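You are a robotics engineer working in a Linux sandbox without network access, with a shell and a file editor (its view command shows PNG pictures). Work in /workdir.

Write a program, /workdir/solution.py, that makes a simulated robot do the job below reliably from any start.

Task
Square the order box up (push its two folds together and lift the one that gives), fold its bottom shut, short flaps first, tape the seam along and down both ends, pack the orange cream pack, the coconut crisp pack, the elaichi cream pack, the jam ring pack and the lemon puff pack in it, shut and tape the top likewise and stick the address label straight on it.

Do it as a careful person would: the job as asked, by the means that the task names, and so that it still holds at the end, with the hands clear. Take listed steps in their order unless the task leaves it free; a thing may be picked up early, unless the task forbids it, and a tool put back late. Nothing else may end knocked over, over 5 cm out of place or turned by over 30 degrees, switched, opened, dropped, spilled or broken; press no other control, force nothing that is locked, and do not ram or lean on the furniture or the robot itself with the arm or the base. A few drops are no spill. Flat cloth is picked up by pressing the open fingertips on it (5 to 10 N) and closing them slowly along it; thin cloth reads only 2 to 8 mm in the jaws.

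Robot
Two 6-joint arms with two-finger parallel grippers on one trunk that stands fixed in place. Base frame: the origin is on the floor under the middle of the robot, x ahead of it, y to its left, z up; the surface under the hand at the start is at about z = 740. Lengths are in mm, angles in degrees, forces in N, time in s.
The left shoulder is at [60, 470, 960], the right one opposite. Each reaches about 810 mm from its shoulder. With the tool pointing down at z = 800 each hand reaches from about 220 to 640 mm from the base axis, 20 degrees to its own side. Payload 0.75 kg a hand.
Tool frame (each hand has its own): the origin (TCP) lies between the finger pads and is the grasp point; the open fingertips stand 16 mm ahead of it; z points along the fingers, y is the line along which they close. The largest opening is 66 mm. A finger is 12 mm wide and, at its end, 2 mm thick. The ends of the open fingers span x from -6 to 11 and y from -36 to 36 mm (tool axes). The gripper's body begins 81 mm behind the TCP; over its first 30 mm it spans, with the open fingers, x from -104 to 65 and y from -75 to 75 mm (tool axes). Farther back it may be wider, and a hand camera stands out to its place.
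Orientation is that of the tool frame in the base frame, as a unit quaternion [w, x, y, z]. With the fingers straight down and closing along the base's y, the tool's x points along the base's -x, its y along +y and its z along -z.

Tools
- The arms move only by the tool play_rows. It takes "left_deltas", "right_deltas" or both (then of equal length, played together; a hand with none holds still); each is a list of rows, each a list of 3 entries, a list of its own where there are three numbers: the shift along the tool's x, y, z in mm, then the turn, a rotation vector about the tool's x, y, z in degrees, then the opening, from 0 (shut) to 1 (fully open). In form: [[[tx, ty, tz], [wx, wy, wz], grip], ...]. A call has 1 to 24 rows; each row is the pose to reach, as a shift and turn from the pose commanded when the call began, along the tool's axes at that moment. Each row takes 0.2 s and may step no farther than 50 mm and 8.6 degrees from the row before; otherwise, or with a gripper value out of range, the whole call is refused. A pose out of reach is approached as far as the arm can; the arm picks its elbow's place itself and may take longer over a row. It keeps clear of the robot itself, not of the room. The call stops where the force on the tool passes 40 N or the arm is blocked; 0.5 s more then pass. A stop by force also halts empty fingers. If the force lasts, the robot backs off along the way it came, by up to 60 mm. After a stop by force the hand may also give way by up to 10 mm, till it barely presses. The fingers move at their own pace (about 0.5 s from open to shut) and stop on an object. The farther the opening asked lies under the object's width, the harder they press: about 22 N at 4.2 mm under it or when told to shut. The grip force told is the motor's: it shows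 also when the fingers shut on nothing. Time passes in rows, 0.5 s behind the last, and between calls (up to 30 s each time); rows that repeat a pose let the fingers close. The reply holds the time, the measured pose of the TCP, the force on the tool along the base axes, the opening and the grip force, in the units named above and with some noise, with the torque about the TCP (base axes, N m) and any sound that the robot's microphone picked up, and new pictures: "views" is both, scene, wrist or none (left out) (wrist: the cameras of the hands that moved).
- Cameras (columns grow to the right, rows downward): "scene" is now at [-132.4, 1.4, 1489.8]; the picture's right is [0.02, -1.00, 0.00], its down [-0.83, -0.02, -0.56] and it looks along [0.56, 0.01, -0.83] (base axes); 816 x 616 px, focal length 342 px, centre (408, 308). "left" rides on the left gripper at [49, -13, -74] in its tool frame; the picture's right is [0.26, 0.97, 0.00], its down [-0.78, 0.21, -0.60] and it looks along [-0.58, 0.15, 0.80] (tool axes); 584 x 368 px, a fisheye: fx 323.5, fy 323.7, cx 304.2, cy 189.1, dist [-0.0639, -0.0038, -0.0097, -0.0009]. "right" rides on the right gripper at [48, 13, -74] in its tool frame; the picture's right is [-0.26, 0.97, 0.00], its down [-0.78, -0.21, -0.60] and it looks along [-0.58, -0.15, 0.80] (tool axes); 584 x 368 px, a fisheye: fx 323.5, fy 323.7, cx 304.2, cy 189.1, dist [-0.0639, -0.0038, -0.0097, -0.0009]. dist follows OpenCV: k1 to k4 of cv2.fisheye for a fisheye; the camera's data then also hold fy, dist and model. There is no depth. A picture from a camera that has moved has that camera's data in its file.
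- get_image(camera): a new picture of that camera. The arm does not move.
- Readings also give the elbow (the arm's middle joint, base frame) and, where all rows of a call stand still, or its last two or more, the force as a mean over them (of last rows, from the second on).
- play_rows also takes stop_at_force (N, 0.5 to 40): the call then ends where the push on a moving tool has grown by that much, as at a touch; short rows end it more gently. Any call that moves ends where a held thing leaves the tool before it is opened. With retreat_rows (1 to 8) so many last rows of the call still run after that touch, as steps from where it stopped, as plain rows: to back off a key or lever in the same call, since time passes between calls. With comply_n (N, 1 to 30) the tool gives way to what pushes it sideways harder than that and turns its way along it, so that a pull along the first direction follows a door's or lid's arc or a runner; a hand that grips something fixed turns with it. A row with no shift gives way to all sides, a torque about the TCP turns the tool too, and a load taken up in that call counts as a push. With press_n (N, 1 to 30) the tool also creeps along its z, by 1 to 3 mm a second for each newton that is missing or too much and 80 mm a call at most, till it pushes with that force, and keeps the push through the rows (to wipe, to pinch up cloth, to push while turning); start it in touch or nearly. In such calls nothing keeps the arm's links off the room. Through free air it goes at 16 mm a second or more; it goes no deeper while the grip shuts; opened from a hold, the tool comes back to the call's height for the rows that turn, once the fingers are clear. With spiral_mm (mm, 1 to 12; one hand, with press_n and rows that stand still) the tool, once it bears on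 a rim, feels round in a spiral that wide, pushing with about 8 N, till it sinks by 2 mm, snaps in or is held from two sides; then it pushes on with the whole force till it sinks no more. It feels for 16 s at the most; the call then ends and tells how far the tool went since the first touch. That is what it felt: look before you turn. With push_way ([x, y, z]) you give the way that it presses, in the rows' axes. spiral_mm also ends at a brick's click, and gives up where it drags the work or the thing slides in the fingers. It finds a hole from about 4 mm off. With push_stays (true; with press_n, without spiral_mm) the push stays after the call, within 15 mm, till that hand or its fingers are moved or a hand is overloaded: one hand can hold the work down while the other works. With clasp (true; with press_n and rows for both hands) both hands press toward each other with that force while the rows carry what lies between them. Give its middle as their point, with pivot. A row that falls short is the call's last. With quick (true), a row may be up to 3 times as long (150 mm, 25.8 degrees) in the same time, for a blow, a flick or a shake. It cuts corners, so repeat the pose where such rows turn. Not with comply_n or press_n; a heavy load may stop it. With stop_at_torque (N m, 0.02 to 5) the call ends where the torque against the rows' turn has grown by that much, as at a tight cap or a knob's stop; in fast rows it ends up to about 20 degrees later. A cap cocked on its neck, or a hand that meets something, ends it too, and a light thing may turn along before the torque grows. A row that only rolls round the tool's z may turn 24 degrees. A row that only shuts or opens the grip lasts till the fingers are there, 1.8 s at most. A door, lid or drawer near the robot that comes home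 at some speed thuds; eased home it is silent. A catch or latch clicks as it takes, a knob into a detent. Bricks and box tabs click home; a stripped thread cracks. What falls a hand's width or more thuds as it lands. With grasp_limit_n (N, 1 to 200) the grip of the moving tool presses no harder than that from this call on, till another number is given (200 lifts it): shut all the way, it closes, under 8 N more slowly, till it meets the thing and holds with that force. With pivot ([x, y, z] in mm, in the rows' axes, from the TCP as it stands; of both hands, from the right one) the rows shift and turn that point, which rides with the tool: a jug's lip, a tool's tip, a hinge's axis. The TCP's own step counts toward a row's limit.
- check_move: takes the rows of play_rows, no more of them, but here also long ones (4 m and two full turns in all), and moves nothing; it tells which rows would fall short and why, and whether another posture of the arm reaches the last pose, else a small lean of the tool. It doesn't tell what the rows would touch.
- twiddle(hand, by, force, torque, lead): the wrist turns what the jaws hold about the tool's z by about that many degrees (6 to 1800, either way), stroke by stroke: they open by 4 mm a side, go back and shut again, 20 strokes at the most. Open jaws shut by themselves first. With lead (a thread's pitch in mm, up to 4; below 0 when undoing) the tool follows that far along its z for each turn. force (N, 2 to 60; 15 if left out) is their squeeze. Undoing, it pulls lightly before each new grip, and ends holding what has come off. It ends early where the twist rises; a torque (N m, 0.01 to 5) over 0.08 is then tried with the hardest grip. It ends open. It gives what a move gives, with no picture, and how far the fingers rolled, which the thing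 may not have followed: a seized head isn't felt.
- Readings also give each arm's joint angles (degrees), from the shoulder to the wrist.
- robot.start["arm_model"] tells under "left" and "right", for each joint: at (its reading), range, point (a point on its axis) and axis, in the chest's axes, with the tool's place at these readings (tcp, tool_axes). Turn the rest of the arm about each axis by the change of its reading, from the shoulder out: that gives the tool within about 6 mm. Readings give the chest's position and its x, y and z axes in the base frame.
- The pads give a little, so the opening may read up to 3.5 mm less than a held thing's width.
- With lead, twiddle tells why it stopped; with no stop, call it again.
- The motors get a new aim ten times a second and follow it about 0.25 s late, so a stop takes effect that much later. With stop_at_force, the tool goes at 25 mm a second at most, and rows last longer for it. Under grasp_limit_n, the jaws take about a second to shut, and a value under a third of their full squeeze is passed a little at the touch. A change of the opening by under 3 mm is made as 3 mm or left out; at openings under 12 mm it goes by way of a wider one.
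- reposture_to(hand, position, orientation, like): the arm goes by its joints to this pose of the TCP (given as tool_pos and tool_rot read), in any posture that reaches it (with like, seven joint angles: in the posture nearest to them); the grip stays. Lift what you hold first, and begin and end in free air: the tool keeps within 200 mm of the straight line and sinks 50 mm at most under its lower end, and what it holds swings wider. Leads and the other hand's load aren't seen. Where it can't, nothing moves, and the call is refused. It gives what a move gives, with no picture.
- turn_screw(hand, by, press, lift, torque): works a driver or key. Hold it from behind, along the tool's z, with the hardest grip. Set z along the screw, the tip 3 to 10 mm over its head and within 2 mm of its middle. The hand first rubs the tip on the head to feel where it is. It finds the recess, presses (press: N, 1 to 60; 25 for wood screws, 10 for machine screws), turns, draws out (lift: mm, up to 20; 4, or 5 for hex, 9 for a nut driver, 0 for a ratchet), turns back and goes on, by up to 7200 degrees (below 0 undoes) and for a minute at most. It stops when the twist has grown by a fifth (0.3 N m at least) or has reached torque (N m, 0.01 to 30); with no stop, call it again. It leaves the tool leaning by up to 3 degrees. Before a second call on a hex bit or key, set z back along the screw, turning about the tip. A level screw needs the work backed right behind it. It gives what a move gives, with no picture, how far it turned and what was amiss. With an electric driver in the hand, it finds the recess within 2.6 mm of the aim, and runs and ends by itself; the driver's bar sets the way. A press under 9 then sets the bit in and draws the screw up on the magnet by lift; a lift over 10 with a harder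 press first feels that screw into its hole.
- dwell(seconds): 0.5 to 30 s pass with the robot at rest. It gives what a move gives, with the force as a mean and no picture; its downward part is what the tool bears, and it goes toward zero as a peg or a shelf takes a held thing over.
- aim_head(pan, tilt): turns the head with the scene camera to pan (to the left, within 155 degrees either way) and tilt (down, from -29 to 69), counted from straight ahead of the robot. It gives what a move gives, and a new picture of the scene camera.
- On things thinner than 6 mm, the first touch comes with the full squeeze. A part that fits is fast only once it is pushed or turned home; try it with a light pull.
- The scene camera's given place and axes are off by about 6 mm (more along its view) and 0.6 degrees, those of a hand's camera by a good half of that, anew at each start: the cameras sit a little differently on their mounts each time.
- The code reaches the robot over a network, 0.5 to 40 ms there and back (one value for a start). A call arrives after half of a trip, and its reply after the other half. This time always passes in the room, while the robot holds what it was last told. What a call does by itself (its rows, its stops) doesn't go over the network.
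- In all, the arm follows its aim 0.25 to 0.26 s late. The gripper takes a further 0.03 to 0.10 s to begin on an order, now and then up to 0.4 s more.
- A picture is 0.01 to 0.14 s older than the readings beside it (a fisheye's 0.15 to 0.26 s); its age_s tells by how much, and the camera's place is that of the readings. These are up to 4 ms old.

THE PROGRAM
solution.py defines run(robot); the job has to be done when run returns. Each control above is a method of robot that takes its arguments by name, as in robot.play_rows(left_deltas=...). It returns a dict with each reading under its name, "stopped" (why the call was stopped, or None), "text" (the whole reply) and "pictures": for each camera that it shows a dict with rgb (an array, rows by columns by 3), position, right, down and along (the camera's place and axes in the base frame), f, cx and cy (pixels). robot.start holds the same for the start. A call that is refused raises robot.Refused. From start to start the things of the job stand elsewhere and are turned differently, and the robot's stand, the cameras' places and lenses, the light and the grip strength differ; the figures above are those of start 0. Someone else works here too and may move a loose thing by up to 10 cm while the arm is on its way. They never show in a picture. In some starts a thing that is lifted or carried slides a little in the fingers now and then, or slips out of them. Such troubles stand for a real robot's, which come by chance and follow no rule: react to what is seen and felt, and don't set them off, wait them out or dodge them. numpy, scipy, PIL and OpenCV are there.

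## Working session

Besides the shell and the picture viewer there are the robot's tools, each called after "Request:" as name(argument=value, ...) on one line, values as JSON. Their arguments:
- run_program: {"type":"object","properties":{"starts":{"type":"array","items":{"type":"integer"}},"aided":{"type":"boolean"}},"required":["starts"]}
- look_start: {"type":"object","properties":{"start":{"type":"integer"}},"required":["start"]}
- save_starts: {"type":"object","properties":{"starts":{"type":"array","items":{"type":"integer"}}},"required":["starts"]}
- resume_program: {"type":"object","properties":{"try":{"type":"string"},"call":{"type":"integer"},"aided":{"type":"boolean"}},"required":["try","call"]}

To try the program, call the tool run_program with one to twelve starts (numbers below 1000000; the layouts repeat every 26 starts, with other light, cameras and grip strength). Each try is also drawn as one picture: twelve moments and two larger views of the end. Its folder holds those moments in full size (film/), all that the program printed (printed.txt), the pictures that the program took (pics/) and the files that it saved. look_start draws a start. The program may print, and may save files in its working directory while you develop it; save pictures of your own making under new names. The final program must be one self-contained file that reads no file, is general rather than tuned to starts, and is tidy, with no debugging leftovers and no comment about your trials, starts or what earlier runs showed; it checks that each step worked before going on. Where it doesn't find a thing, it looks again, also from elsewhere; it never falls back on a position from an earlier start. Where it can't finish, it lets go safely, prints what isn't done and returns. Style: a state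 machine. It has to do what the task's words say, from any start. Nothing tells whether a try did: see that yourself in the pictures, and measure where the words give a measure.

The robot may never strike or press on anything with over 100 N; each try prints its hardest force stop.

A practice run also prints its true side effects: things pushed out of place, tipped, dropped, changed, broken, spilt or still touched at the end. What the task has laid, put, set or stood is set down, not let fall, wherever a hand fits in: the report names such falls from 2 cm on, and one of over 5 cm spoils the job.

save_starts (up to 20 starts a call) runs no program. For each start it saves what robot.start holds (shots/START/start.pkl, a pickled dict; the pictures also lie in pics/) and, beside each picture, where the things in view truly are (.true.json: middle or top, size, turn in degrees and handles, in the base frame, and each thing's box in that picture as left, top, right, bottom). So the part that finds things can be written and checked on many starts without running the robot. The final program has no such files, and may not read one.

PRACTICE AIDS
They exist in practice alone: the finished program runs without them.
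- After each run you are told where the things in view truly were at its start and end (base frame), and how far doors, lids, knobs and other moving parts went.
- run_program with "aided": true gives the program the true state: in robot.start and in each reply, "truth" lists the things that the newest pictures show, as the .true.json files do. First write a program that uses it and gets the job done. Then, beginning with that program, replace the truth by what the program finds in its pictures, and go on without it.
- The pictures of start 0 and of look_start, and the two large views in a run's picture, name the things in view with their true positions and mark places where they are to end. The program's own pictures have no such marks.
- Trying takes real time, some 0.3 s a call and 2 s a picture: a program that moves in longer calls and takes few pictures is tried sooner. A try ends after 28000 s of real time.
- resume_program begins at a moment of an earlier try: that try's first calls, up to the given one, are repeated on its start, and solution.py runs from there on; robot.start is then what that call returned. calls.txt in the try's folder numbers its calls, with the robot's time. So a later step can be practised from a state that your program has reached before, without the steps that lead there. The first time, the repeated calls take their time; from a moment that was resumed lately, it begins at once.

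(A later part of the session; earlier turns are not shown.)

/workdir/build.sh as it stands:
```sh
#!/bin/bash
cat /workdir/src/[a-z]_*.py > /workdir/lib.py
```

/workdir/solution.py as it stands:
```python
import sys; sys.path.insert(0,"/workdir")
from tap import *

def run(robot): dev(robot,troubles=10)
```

```bash
cd /workdir; ls; wc -l src/*.py; cat mk.sh o.sh c.sh
```

```text
__pycache__
build.sh
c.sh
cams.py
dev.py
dry.py
dry2.py
drystub.py
ed.py
gunfit.py
gunlog.py
inhand.py
last
last.sh
lib.py
mk.sh
o.sh
pics
recal.py
runs
sfm.py
shots
show.sh
solution.py
src
src_087
start0
steps.py
tap.py
tap_old.py
tmp
tools_m.py
   163 src/a_geom.py
   246 src/b_arms.py
   138 src/c_calib.py
   152 src/d_paths.py
   194 src/e_box.py
   246 src/f_things.py
   196 src/g_poses.py
  1000 src/h_job.py
  2335 total
#!/bin/bash
# mk.sh "args of dev()" -> writes the dev solution.py
./build.sh; printf 'import sys; sys.path.insert(0,"/workdir")\nfrom tap import *\n%b\ndef run(robot): dev(robot,%s)\n' "$2" "$1" > /workdir/solution.py
#!/bin/bash
# o.sh [run]: the dev log of a run
D=${1:+$(ls -d /workdir/runs/$1* | tail -1)}; D=${D:-$(ls -d /workdir/runs/* | tail -1)}; ln -sfn $D /workdir/last; echo $D; cut -c1-${W:-200} $D/out.txt | sed -E 's/ b\(0 0 0 0\)//g; s/ t\(0 0 0 0\)//g; s/ b\(90 90 90 90\)/ B/g; s/ t\(90 90 90 90\)/ T/g; s/ lag\([^)]*\)//g; s/ F\([^)]*\)//g' | tail -${N:-70}
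#!/bin/bash
# c.sh from to: the call log of the last run
awk -v a=$1 -v b=$2 '$1>=a && $1<=b' /workdir/last/calls.log | grep -v "${X:- swing }" | sed -E 's/ b\(0 0 0 0\)//g; s/ t\(0 0 0 0\)//g; s/ b\(90 90 90 90\)/ B/g; s/ t\(90 90 90 90\)/ T/g; s/ F\([^)]*\)//g; s/^([0-9]+) [^ ]*\/([a-z_]+:[0-9]+) /\1 \2 /' | cut -c1-${W:-230}
```

```bash
cd /workdir; sed -n 1,420p src/h_job.py
```

```text
# ------------------------------------------------------------------ the job

# Where the box is worked on (x, y, yaw), and where the gun waits meanwhile.
FLAT_SITE, ROLL_SITE, FOLD_SITE, TAPE_SITE = (405, -45, 90), (388, -30, 90), (376, -111, 136), (382, -113, 143)
PACK_SITE, LABEL_SITE = (383, 40, 90), (400, 60, 90)
GUN_PARK, GUN_REFUGE = Place(vec(585, -470, GUN_LEVEL), 25.0), Place(vec(445, -470, GUN_LEVEL), 20.0)
# For each pack: where along the box it goes down, where it is laid, and the level that it lies on.
PACK_SLOTS = ((-50, -50, 8), (12, -48, 8), (14, 14, 4), (-49, -49, 52), (12, 12, 48))
TRIES = 8


class Job:
    """The state machine. Each state looks at how things are, does its step, checks it and names the next state."""

    def __init__(self, robot):
        self.body = Body(robot)
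        self.left, self.right = self.body.arms
        self.box = Box(440, 130, 90, LYING, shear=2)
        self.edges = self.label = self.gun = self.gun_home = self.gun_seat = None
        self.packs, self.bare = {}, []
        self.gun_hangs, self.gun_misses = False, 0
        self.tries, self.attempt = Counter(), 0
        self.to_do = ['square the box up', 'shut and tape its bottom', *(f'pack the {name}' for name in PACKS),
                      'shut and tape its top', 'stick the label on straight', 'put the tape gun back']

    def run(self, state=None):
        state = state or self.survey
        while state:
            self.attempt = self.tries[state.__name__, len(self.to_do)]
            self.tries[state.__name__, len(self.to_do)] += 1
            if self.attempt >= TRIES:
                self.give_up()
                break
            try:
                state = state()
            except Trouble as trouble:
                print(f'{state.__name__}: {trouble}')
                self.withdraw()
        print('Not done: ' + ', '.join(self.to_do) if self.to_do else 'The box is packed, taped and labelled.')

    def done(self, step):
        if step in self.to_do:
            self.to_do.remove(step)

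    def withdraw(self):
        """Takes the hands up and away; one that holds the flaps down stays."""
        for arm in self.body.arms:
            if arm.holds != 'flaps':
                with suppress(Trouble):
                    if arm.holds is None:
                        self.body.grip(arm, min(1, max(arm.grip, (arm.opening + 14) / 66)))
                    p, R = arm.goal
                    if clearance(self.body, arm, arm.goal_q) < 30:
                        self.body.lift_off(arm, Z * 10 - R[:, 2] * 15, Z * max(40, 990 - p[2]) - R[:, 2] * 25)
                if arm.holds not in ('gun', 'handle'):
                    with suppress(Trouble):
                        self.rest(arm)

    def rest(self, *arms):
        for arm in arms or self.body.arms:
            travel(self.body, arm, REST[arm.name])

    def give_up(self):
        with suppress(Trouble):
            if self.left.holds == 'flaps':
                self.left.hold(None)
            self.withdraw()
            self.put_gun_aside()
            self.rest()

    # ---- looking

    def seek(self, what, finder):
        """Finds a thing with the head's camera or, failing that, with the cameras of free hands."""
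        found = finder(self.body.look())
        free = [arm for arm in self.body.arms if arm.holds is None and not arm.push.any()]
        if found is None and free:
            self.rest(*free)
            found = finder(self.body.look())
        for arm in free:
            for q in SURVEY[arm.name][:4]:
                if found is not None:
                    break
                if clearance(self.body, arm, vec(*q)) > 30:
                    travel(self.body, arm, vec(*q))
                    found = finder(self.body.look(arm))
                    self.rest(arm)
        if found is None:
            raise Trouble(f'{what} is not to be seen')
        return found

    def expect(self, box):
        self.box, self.body.blocks['box'] = box, box.block

    def see_box(self, *others):
        """Finds the box, in the shape that it should have or in one of these others."""
        def finder(view):
            self.edges = EdgeMap(view)
            for swing in (33, 90)[:1 if self.box.roll == LYING else 2]:
                box = max((self.edges.search(box, 136, swing) for box in (self.box, *others)), key=self.edges.rate)
                if box.is_at(self.box.site, 25, 10):
                    break
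            return box if self.edges.clarity(box) > (0.075 if box.is_at(self.box.site, 15, 4) else 0.115) else None

        self.expect(self.seek('the box', finder))
        return self.box

    def see_flaps(self, *which):
        self.expect(self.edges.settle(self.edges.fit_flaps(self.box, self.box.end, which)))
        return [getattr(self.box, self.box.end)[i] for i in which]

    def see_gun(self):
        self.gun = self.seek('the tape gun', find_gun)
        self.body.blocks['gun'] = Block(self.gun.p, GUN_SIZE, self.gun.axes)

    def see_pack(self, name):
        """Finds a pack on the tray or the table or, if it has slipped out of the hand, in the box."""
        def finder(view):
            keep_off = [block for key, block in self.body.blocks.items() if key not in PACKS]
            return find_pack(view, name, (210, -300), (800, 620), PACK_LEVEL, keep_off)

        pack = finder(self.body.look())
        if pack is None and self.box.roll == UPRIGHT and self.attempt:
            view, centre = peek(self.body, self.left, self.box.centre, -Z, 330), self.box.centre
            pack = find_pack(view, name, centre - 160, centre + 160, PACK_LEVEL + 25)
            pack = pack if pack and self.box.block.distance(pack.p) < 0 else None
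        self.packs[name] = pack = pack or self.seek(f'the {name}', finder)
        self.body.blocks[name] = Block(pack.p, (140, 50, 50), pack.axes)
        return pack

    def see_pack_closely(self, name, pack):
        """Finds a pack at whatever height it lies, from two pictures taken across it."""
        way = unit((pack.p - self.left.shoulder) * (1, 1, 0)) * 0.25 - Z
        views = [peek(self.body, self.left, pack.p, way + pack.axes[:, 1] * side, 330) for side in (-0.22, 0.22)]
        found = [find_pack(view, name, pack.p - 160, pack.p + 160, pack.p[2]) for view in views]
        if None in found:
            raise Trouble(f'the {name} is not to be seen from above')
        eyes = np.array([view.p for view in views])
        x, y, z = triangulate(eyes, np.array([unit(seen.p - eye) for seen, eye in zip(found, eyes)]))
        return Place(vec(x, y, max(z, PACK_LEVEL)), found[1].yaw)

    def confirm(self, what, arm, shape, place, mm):
        """Makes sure that a thing still lies under the hand that is about to take it."""
        seen, share = fit_place(self.body.look(arm), shape, place, 0.2)
        if share < 0.15 or np.any(np.abs((seen.p - place.p) @ place.axes) > (20, mm, 1)):
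            raise Trouble(f'{what} has been moved')
        return seen

    def approach(self, routes):
        """Brings hands to the starts of their routes and makes sure that the box is still where it was."""
        for arm, route in routes.items():
            if route[0][2] is not None and abs(route[0][2] - arm.grip) > 0.01:
                self.body.grip(arm, route[0][2], wait=1)
            reach(self.body, arm, route)
        edges = EdgeMap(self.body.look())
        found = edges.search(self.box, 112, 18)
        if not found.is_at(self.box.site, 7, 3) and edges.rate(found) > edges.rate(self.box) + 25:
            self.expect(found)
            raise Trouble('the box has been moved')

    def approach_both(self, *pairs):
        self.approach(dict(zip(self.body.arms, zip(*pairs))))

    # ---- moving the box

    def place_box(self, site, mm, degrees):
        """Brings the box to a site in the way that suits its shape."""
        for _ in range(4):
            box = self.box
            if box.is_at(site, mm, degrees):
                return
            move = self.drag_box if box.roll == LYING else self.carry_box if max(getattr(box, box.end)) < 45 else self.slide_box
            move(box, site)
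            self.expect(box.at(site))
            self.see_shear() if box.roll == LYING else self.see_box()
        if not self.box.is_at(site, 2 * mm, 2 * degrees):
            raise Trouble('the box does not go to its site')

    def carry_box(self, box, site):
        body, there = self.body, box.at(site)
        way = [on_flap_tops(box.at(site, part), 0, 12) for part in np.linspace(0, 1, 8)]
        self.approach_both(on_flap_tops(box, 0.6, 50), on_flap_tops(box, 0.6), *way)
        body.both(on_flap_tops(box, 0.6, 15), on_flap_tops(box, 0.6), step=15)
        body.both(on_flap_tops(box, 0), wait=4)
        if min(arm.opening for arm in body.arms) < 0.5:
            raise Trouble('a hand has missed its flap')
        packed = len(PACKS) - len(self.packs)
        self.left.hold(None, 1 + 0.5 * packed)
        self.right.hold(None, 1 + 0.7 * packed)
        try:
            body.both(*way, step=15, spin=4)
            body.both(on_flap_tops(there, 0), step=6)
        finally:
            for arm in body.arms:
                arm.hold(None)
        body.both(on_flap_tops(there, 0), wait=1)
        body.both(on_flap_tops(there, 0.6), wait=3)
        body.both(on_flap_tops(there, 0.6, 15), on_flap_tops(there, 0.6, 55))

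    def drag_box(self, box, site):
        there, shears = box.at(site), np.linspace(box.shear, 2, int(box.shear / 10) + 1)
        way = [on_flat(box.at(site, part), 2, 8) for part in np.linspace(0, 1, 8)]
        down, up = [on_flat(box, shear) for shear in shears], [on_flat(there, shear) for shear in shears[::-1]]
        self.approach_both(on_flat(box, box.shear, 0, 40), *down, *way, *up)
        self.body.both(*down, way[0], step=10, wait=1)
        drags = [3 * unit(end[0] - start[0] + 1e-3) for start, end in zip(way[0], way[-1])]
        self.body.both(*[[(p, R, grip, push + drag) for (p, R, grip, push), drag in zip(pair, drags)] for pair in way],
                       way[-1], *up, on_flat(there, box.shear, 0, 60), step=12, spin=3)

    def slide_box(self, box, site):
        there = box.at(site)
        way = [on_corners(box.at(site, part), 6) for part in np.linspace(0, 1, 8)]
        self.approach_both(on_corners(box, 0, 16, 55), on_corners(box, 0, 16), *way)
        self.body.both(on_corners(box, 0, 16), on_corners(box), way[0], step=10, wait=1)
        self.body.both(*way, step=12, spin=3)
        self.body.both(on_corners(there), on_corners(there, 0, 12), on_corners(there, 0, 12, 55), step=12)

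    def roll_box(self, roll, site):
        """Clasps the box by its ends, turns it about its length and sets it down at a site."""
        body, box = self.body, self.box
        there = replace(box.at(site), roll=roll)
        start, end = (each.centre + each.axes[:, 2] * 14 * (box.bottom == SHUT) for each in (box, there))
        first = 180 if box.roll == LYING else 0
        last, over = first + roll - box.roll, np.append((start + end)[:2] / 2, 930)
        dips = [15 * cosd(angle) ** 2 for angle in (first, last)]

        def hands(x, y, z, *more):
            return on_ends(vec(x, y, z), *more)

        keys = [(*start, box.yaw, first, dips[0], 10), (*start[:2], 925, box.yaw, first, 3, 10),
                (*over, (box.yaw + there.yaw) / 2, (first + last) / 2, 0, 10), (*end[:2], 920, there.yaw, last, 0, 10),
                (*(end + Z * 30), there.yaw, last, dips[1] * 0.7, 10), (*(end - Z * 3), there.yaw, last, dips[1] * 0.8, 10)]
        beside, after = hands(*keys[0][:6], 0, 30), hands(*keys[-1][:6], 0, 25)
        way = sweep(hands, keys, 8)
        self.approach_both([raised(pose, Z * 60) for pose in beside], beside, *way)
        body.both(beside)
        body.both(hands(*keys[0][:6], 0, 3), hands(*keys[0]), step=10, wait=2)
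        body.both(*way, step=15)
        self.expect(there)
        body.both(hands(*keys[-1][:6]), after, step=10)
        body.both([raised(pose, Z * 100 - pose[1][:, 2] * 15) for pose in after])

    # ---- the gun

    def take_gun(self):
        body, arm = self.body, self.right
        self.put_gun_aside()
        for _ in range(5):
            gun = find_gun(body.look())
            if gun and self.gun_misses < 2 and self.gun_grasp(gun) is not None:
                break
            self.fetch_gun()
        else:
            raise Trouble('the tape gun does not come to lie well')
        self.gun, body.blocks['gun'] = gun, Block(gun.p, GUN_SIZE, gun.axes)
        self.gun_misses += 1
        body.grip(arm, 0.75, wait=1)
        p, R = on_handle(gun)
        travel(body, arm, arm.solve(p + Z * 90, R, self.gun_grasp(gun)))
        body.glide(arm, arm.solve(p + Z * 48, R), 1)
        seen = self.confirm('the tape gun', arm, GUN_SHAPE, gun, 12)
        p = p + R[:, 1] * ((seen.p - gun.p) @ R[:, 1])
        for height in (24, 6, 3, 0.5, -2):              # as deep as the table and the gun's base plate allow
            body.glide(arm, arm.solve(p + Z * height, R), 1)
            if arm.force[2] > 7:
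                for back in (10, 4):
                    body.glide(arm, arm.solve(p + Z * (height + back), R), 1)
                break
        body.grip(arm, 0, wait=4)
        if not 15 < arm.opening < 28:
            body.grip(arm, 0.75)
            raise Trouble('the handle of the tape gun is not in the jaws')
        del body.blocks['gun']
        self.gun_misses = 0
        self.hold_gun(GUN_SEAT)
        body.glide(arm, arm.solve(p + Z * 60, R), 2)
        if arm.opening < 12:
            raise Trouble('the tape gun has slipped out')

    def gun_grasp(self, gun):
        """Joint angles for the working grasp of the gun, or None where the hand has no room for it."""
        arm, (p, R) = self.right, on_handle(gun)
        q = max(postures(arm.shoulder, p, R), key=joint_room, default=None)
        if q is None or joint_room(q) < 4 or abs(wrap(gun.yaw - GUN_REFUGE.yaw)) > 90 or not postures(arm.shoulder, p + Z * 90, R):
            return None
        points, radii = outline(arm, q)
        return q if min((self.body.blocks[key].distance(points) - radii).min() for key in ('box', 'feeder')) > 0 else None

    def fetch_gun(self):
        """Takes a fallen gun one step further: tips it off its edge, drags it into the open, or turns it roll up."""
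        body, arm = self.body, self.right
        finder = partial(find_roll, others=(self.box.panels, body.blocks['leaflet'].corners))
        spot, first = self.seek('the tape gun', finder)
        body.blocks['gun'] = Block(spot, (300, 300, 200))
        body.grip(arm, 0.92, wait=1)
        spot, view = finder(peek(body, arm, spot, -Z, 380)) or (spot, first)
        p, R = fit_fallen_gun([view, first], spot)
        body.blocks['gun'] = Block(p + R @ ROLL, (100, 100, 54), R)
        if not (self.topple_gun if abs(R[2, 1]) > 0.85 else self.move_gun)(p, R):
            self.pull_gun(p + R @ ROLL + Z * (27 * abs(R[2, 2]) + 55 * np.hypot(*R[2, :2])))
        body.grip(arm, 0.92)
        p, R = arm.goal
        with suppress(Trouble):
            body.glide(arm, arm.solve(p - R[:, 2] * 70, R), 3)
        self.gun_misses = 0
        self.rest(arm)

    def come_to_gun(self, p, R, spots, cost):
        """Brings the hand to the cheapest hold on one of these spots of a fallen gun; None if there is room for none."""
        body, arm, options = self.body, self.right, []
        for spot in spots:
            for side, slant, tilt in lattice((1, -1), range(-48, 49, 12), range(-45, 46, 15)):
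                hold = Pinch(spot, heading(R[:, 0]), side, slant, tilt)
                options += [(cost(hold, q) + abs(tilt) + abs(slant) / 3 + abs(q[3]) / 8 + abs(q[5]) / 20 + max(0, 50 - q[2]), hold, q)
                            for q in postures(arm.shoulder, *hold.at(p + R @ spot + Z * abs(tilt) / 5)) if joint_room(q) > 8]
        for _, hold, q in sorted(options, key=lambda option: option[0]):
            grasp, tool = chain(arm.shoulder, q)[:2]
            if clearance(body, arm, q) > 0 and postures(arm.shoulder, grasp - tool[:, 2] * 75, tool):
                body.blocks['gun'] = Block(p, GUN_SIZE, R)
                travel(body, arm, arm.solve(grasp - tool[:, 2] * 75, tool, q))
                body.glide(arm, q, 4)
                return hold
        return None

    def pull_gun(self, top):
        """Presses the fingertips on top of the roll, where nothing else of the gun is in reach, and slides it nearer."""
        body, arm, sink = self.body, self.right, -12.0
        start = top - unit((top - arm.shoulder) * (1, 1, 0)) * 20
        spots = np.linspace(start, np.append(GUN_REFUGE.p[:2], start[2]), 7)
        body.grip(arm, 0.3, wait=1)
        reach(body, arm, [on_roll(arm, spot) for spot in (start + Z * 60, *spots)])
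        for spot in (*[start] * 5, *spots):
            body.go(arm, on_roll(arm, spot - Z * sink, 9), step=10, wait=1)
            sink = np.clip(sink - np.clip(arm.lag[2], -5, 5), -15, 15)
        body.lift_off(arm, Z * 30)

    def topple_gun(self, p, R):
        """Pushes a gun that stands on its edge over, away from what is near it and roll up if there is the choice."""
        def cost(hold, q):
            landing = (p + R @ ROLL - R[:, 2] * np.sign(hold.spot[2]) * 90) * (1, 1, 0) + Z * GUN_LEVEL
            room = min(self.body.blocks[key].distance(landing) for key in ('box', 'feeder'))
            return 5 * max(0, 60 - room) - hold.spot[2] / 2 + np.linalg.norm(landing - GUN_REFUGE.p) / 2

        arm = self.right
        self.body.grip(arm, 0, wait=1)
        hold = self.come_to_gun(p, R, [ROLL + R[2] * 42 + Z * side for side in (55, -55)], cost)
        if hold:
            self.carry_pinched(hold, hold, arm.goal[0] + arm.goal[1] @ PINCH - R[:, 2] * hold.spot[2] * 1.3, 3)
        return hold

    def move_gun(self, p, R):
        """Pinches the handle and takes the gun to the refuge, through the air if it has to be turned."""
        def lifts(hold, q):
            turned = R[2, 2] < 0 or abs(wrap(hold.yaw - GUN_REFUGE.yaw)) > 90
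            return turned and hold.spot[0] < -90 and abs(hold.tilt) < 20 and arm.torque(q)[1] < MOST_TORQUE - 2.3

        body, arm = self.body, self.right
        hold = self.come_to_gun(p, R, PINCH_SPOTS, lambda hold, q: hold.spot[0] / 5 - 60 * lifts(hold, q))
        if hold is None:
            return None
        lifting = lifts(hold, arm.goal_q)
        body.grip(arm, 0, wait=4)
        if arm.opening < 12:
            body.grip(arm, 0.92)
            raise Trouble('the tape gun is not in the jaws')
        arm.hold('handle', 4.5 if lifting else 1.5, PINCH, PINCH)
        try:
            self.rehang_gun(hold, np.sign(R[2, 2])) if lifting else self.drag_gun(hold)
        finally:
            arm.hold(None)
        body.blocks['gun'] = Block(GUN_REFUGE.p, GUN_SIZE, GUN_REFUGE.axes)
        return hold

    def carry_pinched(self, start, end, point, legs):
        """Takes the hand from one hold to another along a straight line to a point."""
        arm = self.right
        origin = arm.goal[0] + arm.goal[1] @ PINCH
        for part in np.linspace(0, 1, legs + 1)[1:]:
            self.body.swing(arm, arm.solve(*start.towards(end, part).at(origin + (point - origin) * part)))

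    def drag_gun(self, hold):
        """Slides the gun to the refuge, end for end if that is the shorter turn."""
        yaw = hold.yaw + wrap(GUN_REFUGE.yaw - hold.yaw, 180)
        ahead = turn(Z * yaw)[:, 0]
        end = replace(hold, yaw=yaw, slant=12 * (np.sign(ahead[0]) + hold.side), tilt=0)
        self.carry_pinched(hold, hold, self.right.goal[0] + self.right.goal[1] @ PINCH + Z * 12, 1)
        self.carry_pinched(hold, end, GUN_REFUGE.p + ahead * hold.spot[0] + Z * 20, 8)
        self.carry_pinched(end, end, GUN_REFUGE.p + ahead * hold.spot[0] + Z * 4, 1)

    def rehang_gun(self, hold, face):
        """Lifts the gun by its handle till it hangs, swings its far end outwards and lets that trail till it lies roll up."""
        body, arm, length = self.body, self.right, 153 - hold.spot[0]
        over, upright = GUN_REFUGE.p + Z * (length + 15), replace(hold, tilt=0)
        grasp = arm.goal[0] + arm.goal[1] @ PINCH
        tops = [np.append((grasp + (over - grasp) * part)[:2], over[2]) for part in np.linspace(0, 1, 11)]
        top = next((top for top in tops if np.linalg.norm(top - (HAND + 9) * upright.at(top)[1][:, 2] - arm.shoulder) < 560), over)
        self.carry_pinched(hold, upright, top, 6)
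        end = replace(upright, yaw=GUN_REFUGE.yaw, side=hold.side * face, slant=-20)
        for pose, legs in ((replace(upright, slant=0), 3), (end, 4)):
            body.glide(arm, arm.solve(*pose.at(over), vec(0, 0, 90, 0, 90, 0)), legs)
        rest = GUN_REFUGE.p + GUN_REFUGE.axes @ hold.spot
        for angle in range(15, 91, 15):
            point = (rest + GUN_REFUGE.axes[:, 0] * (length * (1 - sind(angle)) + 50 * (1 - angle / 90))
                     + Z * (length * cosd(angle) - 26 * (1 - sind(angle)) + 25 * (angle < 30)))
            slant = np.interp(angle, (30, 75), (38, 12 + 12 * end.side))
            body.glide(arm, arm.solve(*replace(end, slant=slant).at(point)), 1 + (angle < 30))

    def hold_gun(self, seat):
        self.gun_seat, (middle, axes) = seat, gun_in_hand(*seat)
        corners = np.vstack([lattice((-153, -100, -40), (-30, -5), (-20, 20)), lattice((-20, 34, 90), (-48, 8, 62), (-29, 29)),
                             lattice((125, 153), (-62, -22), (-29, 29))])
        self.right.hold('gun', 4.5, middle + axes @ (25 * X), middle + axes @ ROLLER, middle + corners @ axes.T, -axes[:, 2])

    def gun_pose(self, seat):
        (p, R), (middle, axes) = self.right.pose, gun_in_hand(*seat)
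        return p + R @ middle, R @ axes

    def gun_sag(self, view):
```

```bash
cd /workdir; sed -n 420,720p src/h_job.py
```

```text
    def gun_sag(self, view):
        """How far the roll of the gun, just lifted, has stayed behind the hand."""
        def pose(values):
            return self.gun.p + Z * (56 - values[0]), self.gun.axes

        return Silhouette(view, GUN_SHAPE, *pose([10]), 0.5).fit(pose, vec(12))[0][0]

    def see_gun_in_hand(self):
        """Measures how the gun sits in the jaws."""
        def pose(values):
            return self.gun_pose(GUN_SEAT + (values[0], values[1], 0, values[2]))

        (slant, ahead, up), share = Silhouette(self.body.look(), HELD_GUN_SHAPE, *pose(FREE), 0.5).fit(pose, vec(4, 4, 2))
        if share < 0.1 or self.right.opening < 12 or slant > 12 or abs(up) > 16:
            raise Trouble('the tape gun has slipped')
        self.hold_gun(GUN_SEAT + (slant, ahead - np.clip(ahead, -5, 13), 0, up))

    def see_roller(self):
        """Measures the box, and how the gun has turned in the jaws, after a push."""
        view = self.body.look()
        self.expect(EdgeMap(view).settle(self.box))
        slant, _ = find_roller(view, lambda slant, aside: self.gun_pose(self.gun_seat + (slant, aside / 6, aside, 0)))
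        self.hold_gun(self.gun_seat + (slant, 0, 0, 0))

    def put_gun(self, place):
        body, arm = self.body, self.right
        if self.gun_hangs:
            self.turn_gun(hanging=False)
        p, R = on_handle(place)
        q = max(postures(arm.shoulder, p + Z * 25, R), key=joint_room, default=None)
        travel(body, arm, arm.solve(p + Z * 85, R, q))
        body.glide(arm, q, 2)
        for height in (14, 8, 5, 3):
            body.glide(arm, arm.solve(p + Z * height, R), 1)
            if arm.force[2] > 5:
                break
        arm.hold(None)
        self.gun, body.blocks['gun'] = place, Block(place.p, GUN_SIZE, place.axes)
        body.grip(arm, 0.75)
        body.glide(arm, arm.solve(p + Z * 90, R), 3)

    def put_gun_aside(self):
        if self.right.holds == 'gun':
            if self.right.opening > 12:
                self.put_gun(GUN_PARK if self.gun_hangs else self.gun)
            self.right.hold(None)
            self.gun_hangs = False
            self.rest(self.right)

    def turn_gun(self, hanging):
        """Turns the gun roller down, or back level, without its weight twisting it sideways in the jaws."""
        arm, self.gun_hangs = self.right, True
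        stations = [(vec(530, -450, 925), turn(Z * yaw) @ frame(-Z, Y)) for yaw in (GUN_PARK.yaw, self.box.yaw - 270)]
        for p, R in (stations + [self.roller(-165, 50, -15)[:2]])[::1 if hanging else -1]:
            travel(self.body, arm, arm.solve(p, R, vec(0, 0, 90, 0, 90, 0)))
        self.gun_hangs = hanging

    def roller(self, spot, height, slope, wall=0.0, down=0.0):
        """The pose that puts the gun's roller over the seam, pushing on an end wall or downwards."""
        (along, across), arm = self.box.level_axes, self.right
        point = self.box.lid + along * spot + across * 0.6 * wall + Z * (height + 2)
        for angle in slope + np.sign(20 - slope) * np.arange(0, 20, 2):
            ahead, aside = lean(along, angle), -along * cosd(angle) + Z * sind(angle)
            R = np.column_stack([ahead, aside, np.cross(ahead, aside)]) @ gun_in_hand(*self.gun_seat)[1].T
            pose = touch(point, R, arm.contact, 0, along * wall - Z * down)
            if np.linalg.norm(pose[0] - HAND * R[:, 2] - arm.shoulder) < 590:
                break
        return pose

    def roll_tape(self, *keys):
        """Rolls the gun through these roller poses, keeping up a downward push; tells whether it got to the last."""
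        arm, sink = self.right, 0.0
        for key in keys:
            p, R, grip, push = self.roller(*key)
            for _ in range(4):
                self.body.go(arm, (p - Z * sink * (push[2] < 0), R, grip, push), step=8, wait=1)
                if push[2] == 0:
                    break
                if np.hypot(*arm.lag[:2]) > 14:         # the roller has left the lid or run against something
                    self.body.lift_off(arm, arm.lag, arm.lag + Z * 50)
                    return False
                before, sink = sink, np.clip(sink - np.clip(arm.lag[2], -5, 5), -12, 15)
                if sink < before + 2:
                    break
        return True

    # ---- states

    def survey(self):
        body = self.body
        body.call('aim_head', pan=0, tilt=52)
        for arm in body.arms:
            body.swing(arm, REST[arm.name])
        views = [body.look()]
        for arm in body.arms:
            for q in SURVEY[arm.name]:
                body.swing(arm, vec(*q))
                views.append(body.look(arm))
            body.swing(arm, REST[arm.name])
        for name, arm in (('scene', None), ('left', self.left), ('right', self.right)):
            body.gains[name] = white_balance([view for view in views if view.arm is arm])
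        calibrate(body, views, self.seek('the label', find_label).p)
        self.label = self.seek('the label', find_label)
        body.blocks['feeder'] = Block(self.label.p + vec(14, 0, -37), (145, 110, 76))
        body.blocks['leaflet'] = Block(self.label.p + vec(160, 330, 45), (180, 480, 240))
        self.see_box()
        self.see_gun()
        self.gun_home = self.gun
        for name in PACKS:
            self.see_pack(name)
        return self.park_gun

    def park_gun(self):
        self.take_gun()
        self.put_gun(GUN_PARK)
        self.rest(self.right)
        self.see_gun()
        if np.linalg.norm(self.gun.p - GUN_PARK.p) > 60:
            raise Trouble('the tape gun is still in the way')
        return self.square_up

    def see_shear(self):
        box = self.see_box(*(replace(self.box, shear=shear) for shear in (2, 15, 27, 39, 51, 63, 76, 90)))
        for reach_degrees in (12, 4):
            box = self.edges.settle(self.edges.fit_shear(box, np.clip(box.shear + np.linspace(-1, 1, 9) * reach_degrees, 2, 135)))
        self.expect(box)
        return box

    def open_box(self, box):
        """Pushes the folds together, lifts the right one till the walls stand upright, and lets the box sink half way back."""
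        body, along = self.body, box.level_axes[0]
        force = 21 + min(2 * self.attempt, 6)
        keys = [(2, force), (5, force), (10, force), (20, 15), (30, 10), (40, 6), (55, 4), (70, 4), (85, 4), (100, 3)]
        keys = [key for key in keys if key[0] > box.shear - 12]
        beside, touching = (on_folds(box, keys[0][0], 0, gap) for gap in (14, 0))
        self.approach_both([raised(pose, Z * 60) for pose in beside], beside, *sweep(partial(on_folds, box), keys))
        body.both([raised(pose, Z * 10) for pose in beside], step=15)
        body.both(*[(left[:3] + (-2 * Z,), right) for left, right in (beside, touching)], step=5)
        for before, (shear, force) in zip(keys[:1] + keys, keys):
            body.both(*sweep(partial(on_folds, box), [before, (shear, force)]), step=12, wait=2 * (shear < 15))
            if (self.left.lag - self.right.lag) @ along > 20 or self.right.felt @ along < force - 10:
                break
        body.call('dwell', seconds=8)
        back = sweep(partial(on_folds, box), [(shear, 0, 0), (min(shear, 35), 0, 10)], 12)
        body.both(*back, [raised(pose, Z * 90 + side * along * 20) for pose, side in zip(back[-1], (1, -1))], step=12)
        self.expect(replace(box, shear=45))
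        self.rest()
        if self.see_shear().shear < 22:
            raise Trouble('the fold does not give')

    def set_creases(self, box):
        """Bends the half open box well past square, so that it springs back to square."""
        body, along = self.body, box.level_axes[0]

        def hands(shear, force, gap=0.0):
            return on_folds(box, shear, min(force, 3), gap / 2)[0], on_ridge(box, shear, force, gap, gap / 8)

        start, beside = box.shear, hands(box.shear, 0, 32)
        raising = sweep(hands, [(start, 2), ((start + 95) / 2, 3), (95, 6)], 6)
        bending = sweep(partial(on_ridge, box), [(95, 10), (105, 7), (115, 5), (135, 4)])
        self.approach({self.left: [raised(beside[0], Z * 60), beside[0], *(pair[0] for pair in raising)],
                       self.right: [raised(beside[1], Z * 50), beside[1], *(pair[1] for pair in raising), *bending]})
        body.both(beside, step=15)
        body.both(hands(start, 0), *raising, hands(95, 10), step=10)
        body.lift_off(self.left, along * 20 + Z * 20, along * 170 + Z * 150)
        body.go(self.right, *bending, step=10)
        body.call('dwell', seconds=min(15 + 5 * self.attempt, 30))
        body.go(self.right, *sweep(partial(on_ridge, box), [(135, 4), (105, 5), (90, 5)], 8), step=10)
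        body.go(self.right, on_ridge(box, 90), on_ridge(box, 90, 0, 20, 8), step=5)
        body.go(self.right, on_ridge(box, 90, 0, 30, 80))
        self.expect(replace(box, shear=90))
        self.rest()

    def square_up(self):
        if self.see_shear().shear < 60:
            self.place_box(FLAT_SITE, 20, 4)
        if self.box.shear < 22:
            self.open_box(self.box)
        if self.box.shear < 82:
            self.set_creases(self.box)
        if self.see_shear().shear < 82:
            raise Trouble(f'the box has sprung back to {self.box.shear:.0f} degrees')
        self.done('square the box up')
        return self.stand_bottom_up

    def stand_bottom_up(self):
        if self.see_box(replace(self.box, roll=BOTTOM_UP)).roll == LYING:
            self.roll_box(BOTTOM_UP, ROLL_SITE)
            self.rest()
            if self.see_box(replace(self.box, roll=LYING)).roll == LYING:
                raise Trouble('the box has not turned')
        self.expect(replace(self.box, shear=90))
        return self.present_box

    def present_box(self):
        self.see_box()
        self.place_box(FOLD_SITE, 10, 3)
        return self.shut_flaps

    def shut_flaps(self):
        body = self.body
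        self.see_box(self.box.ajar)
        front, back, *short = self.see_flaps(0, 2, 1, 3)
        if max(front, back) < 35 and self.box.end == 'top':
            self.pin_short_flaps(self.box)
        else:
            if max(front, back) < 35 and min(short) < 80:
                self.bend_short_flaps(self.box)
            self.start_long_flaps(self.box)
        box = self.box
        body.both(*sweep(partial(on_long_flaps, box), LONG_FOLD[1:]), step=10)
        body.call('dwell', seconds=10)
        body.go(self.left, on_long_flap(box, -1, 90, 15))
        self.left.hold('flaps')
        along, across = box.level_axes
        body.lift_off(self.right, Z * 30 + (across - along) * 10, Z * 70 + (across - along) * 40)
        self.expect(replace(box, **{box.end: SHUT}))
        self.rest(self.right)
        box = self.see_box()
        ajar = self.edges.fit_flaps(box, box.end, (0, 2), range(30, 96, 3))
        if self.edges.rate(ajar) > self.edges.rate(box) + 8 and min(getattr(ajar, box.end)) < 82:
            self.left.hold(None)
            self.expect(box.ajar)
            raise Trouble('the long flaps have not gone down')
        self.bare = [up_first_end, onto_seam, along_seam, down_last_end]
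        return self.tape_seam

    def bend_short_flaps(self, box):
        """Bends both short flaps of the empty box well past shut, so that they stay."""
        def short(*values):
            return [on_short_flap(box, side, *values) for side in (1, -1)]

        way = sweep(short, [(0, 0, 90, 25), *SHORT_FOLD, *OVERBEND])
        self.approach_both(short(0, 0, 90, 25), *way)
        self.body.both(*way, step=10)
        self.body.call('dwell', seconds=20)
        self.body.both(*[short(*key) for key in SHORT_RETURN], step=15)
        self.expect(replace(box, bottom=(0, 88, 0, 88)))
        self.rest()
        self.see_box()
        if min(self.see_flaps(1, 3)) < 78:
            raise Trouble('a short flap has sprung back')

    def start_long_flaps(self, box):
        beside, way = on_long_flaps(box, 0, 0, 17), sweep(partial(on_long_flaps, box), LONG_FOLD)
        self.approach_both([raised(pose, Z * 40) for pose in beside], beside, *way)
        self.body.both(beside)
        self.body.both(on_long_flaps(box, 0), *way[:5], step=10)

    def pin_short_flaps(self, box):
        """The packs are under the right short flap, so the right hand keeps it down till a long flap is over it."""
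        body, left, right = self.body, self.left, self.right
        along = box.level_axes[0]
        folding = [(0, 0, 90, 25), *SHORT_FOLD]
        way = sweep(lambda *values: (on_short_flap(box, 1, *values), pinning_short_flap(box, *values)), folding)
        bend = sweep(partial(on_short_flap, box, 1), [SHORT_FOLD[-1], *OVERBEND])
        self.approach({left: [on_short_flap(box, 1, *folding[0]), *(pair[0] for pair in way), *bend],
                       right: [pinning_short_flap(box, *folding[0]), *(pair[1] for pair in way)]})
        body.both(*way, step=10)
        body.go(left, *bend, step=10)
        body.go(right, pinning_short_flap(box, 90, 6, 25), pinning_short_flap(box, 94, 16, 25), step=7)
        body.call('dwell', seconds=12)
        body.go(left, *[on_short_flap(box, 1, *key) for key in SHORT_RETURN], step=15)
        self.expect(replace(box, top=(0, 88, 0, 90)))
        for arm, side in ((left, -1), (right, 1)):
            if arm is right:
                body.lift_off(right, Z * 25, Z * 110 - along * 50)
            long = partial(on_long_flap, box, side)
            way = sweep(long, LONG_FOLD)
            body.grip(arm, way[0][2], wait=1)
            reach(body, arm, [raised(long(0, 0, 17), Z * 40), long(0, 0, 17), *way])
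            body.go(arm, long(0, 0, 17))
            body.go(arm, long(0, 0), *way[:5], step=10)

    def hold_box(self):
        """Presses the left hand on the far edge of the lid, unless it is there; tape must hold the flaps down by now."""
        body, arm, box = self.body, self.left, self.box
        if arm.holds is None:
            self.approach({arm: [beside_seam(box, gap=60), beside_seam(box)]})
        elif arm.grip > 0.5:
            body.lift_off(arm, Z * 20)
        else:
            return
        body.go(arm, beside_seam(box, gap=25))
        body.go(arm, beside_seam(box), beside_seam(box, 18), step=10)
        arm.hold('flaps')

    def release_flaps(self):
        if self.left.holds == 'flaps':
            self.left.hold(None)
            self.body.lift_off(self.left, Z * 50)
        self.rest(self.left)

    def lay_tape(self, stretch, rips):
        """Lays a stretch if it is still bare, a second time if too little tape is heard to come off; tells if it caught."""
        for again in (0, 1):
            hover, *keys = stretch(8 + 2 * again)
            self.roll_tape(hover)
            if stretch is up_first_end:
                self.see_gun_in_hand()
            elif stretch is not down_last_end:
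```

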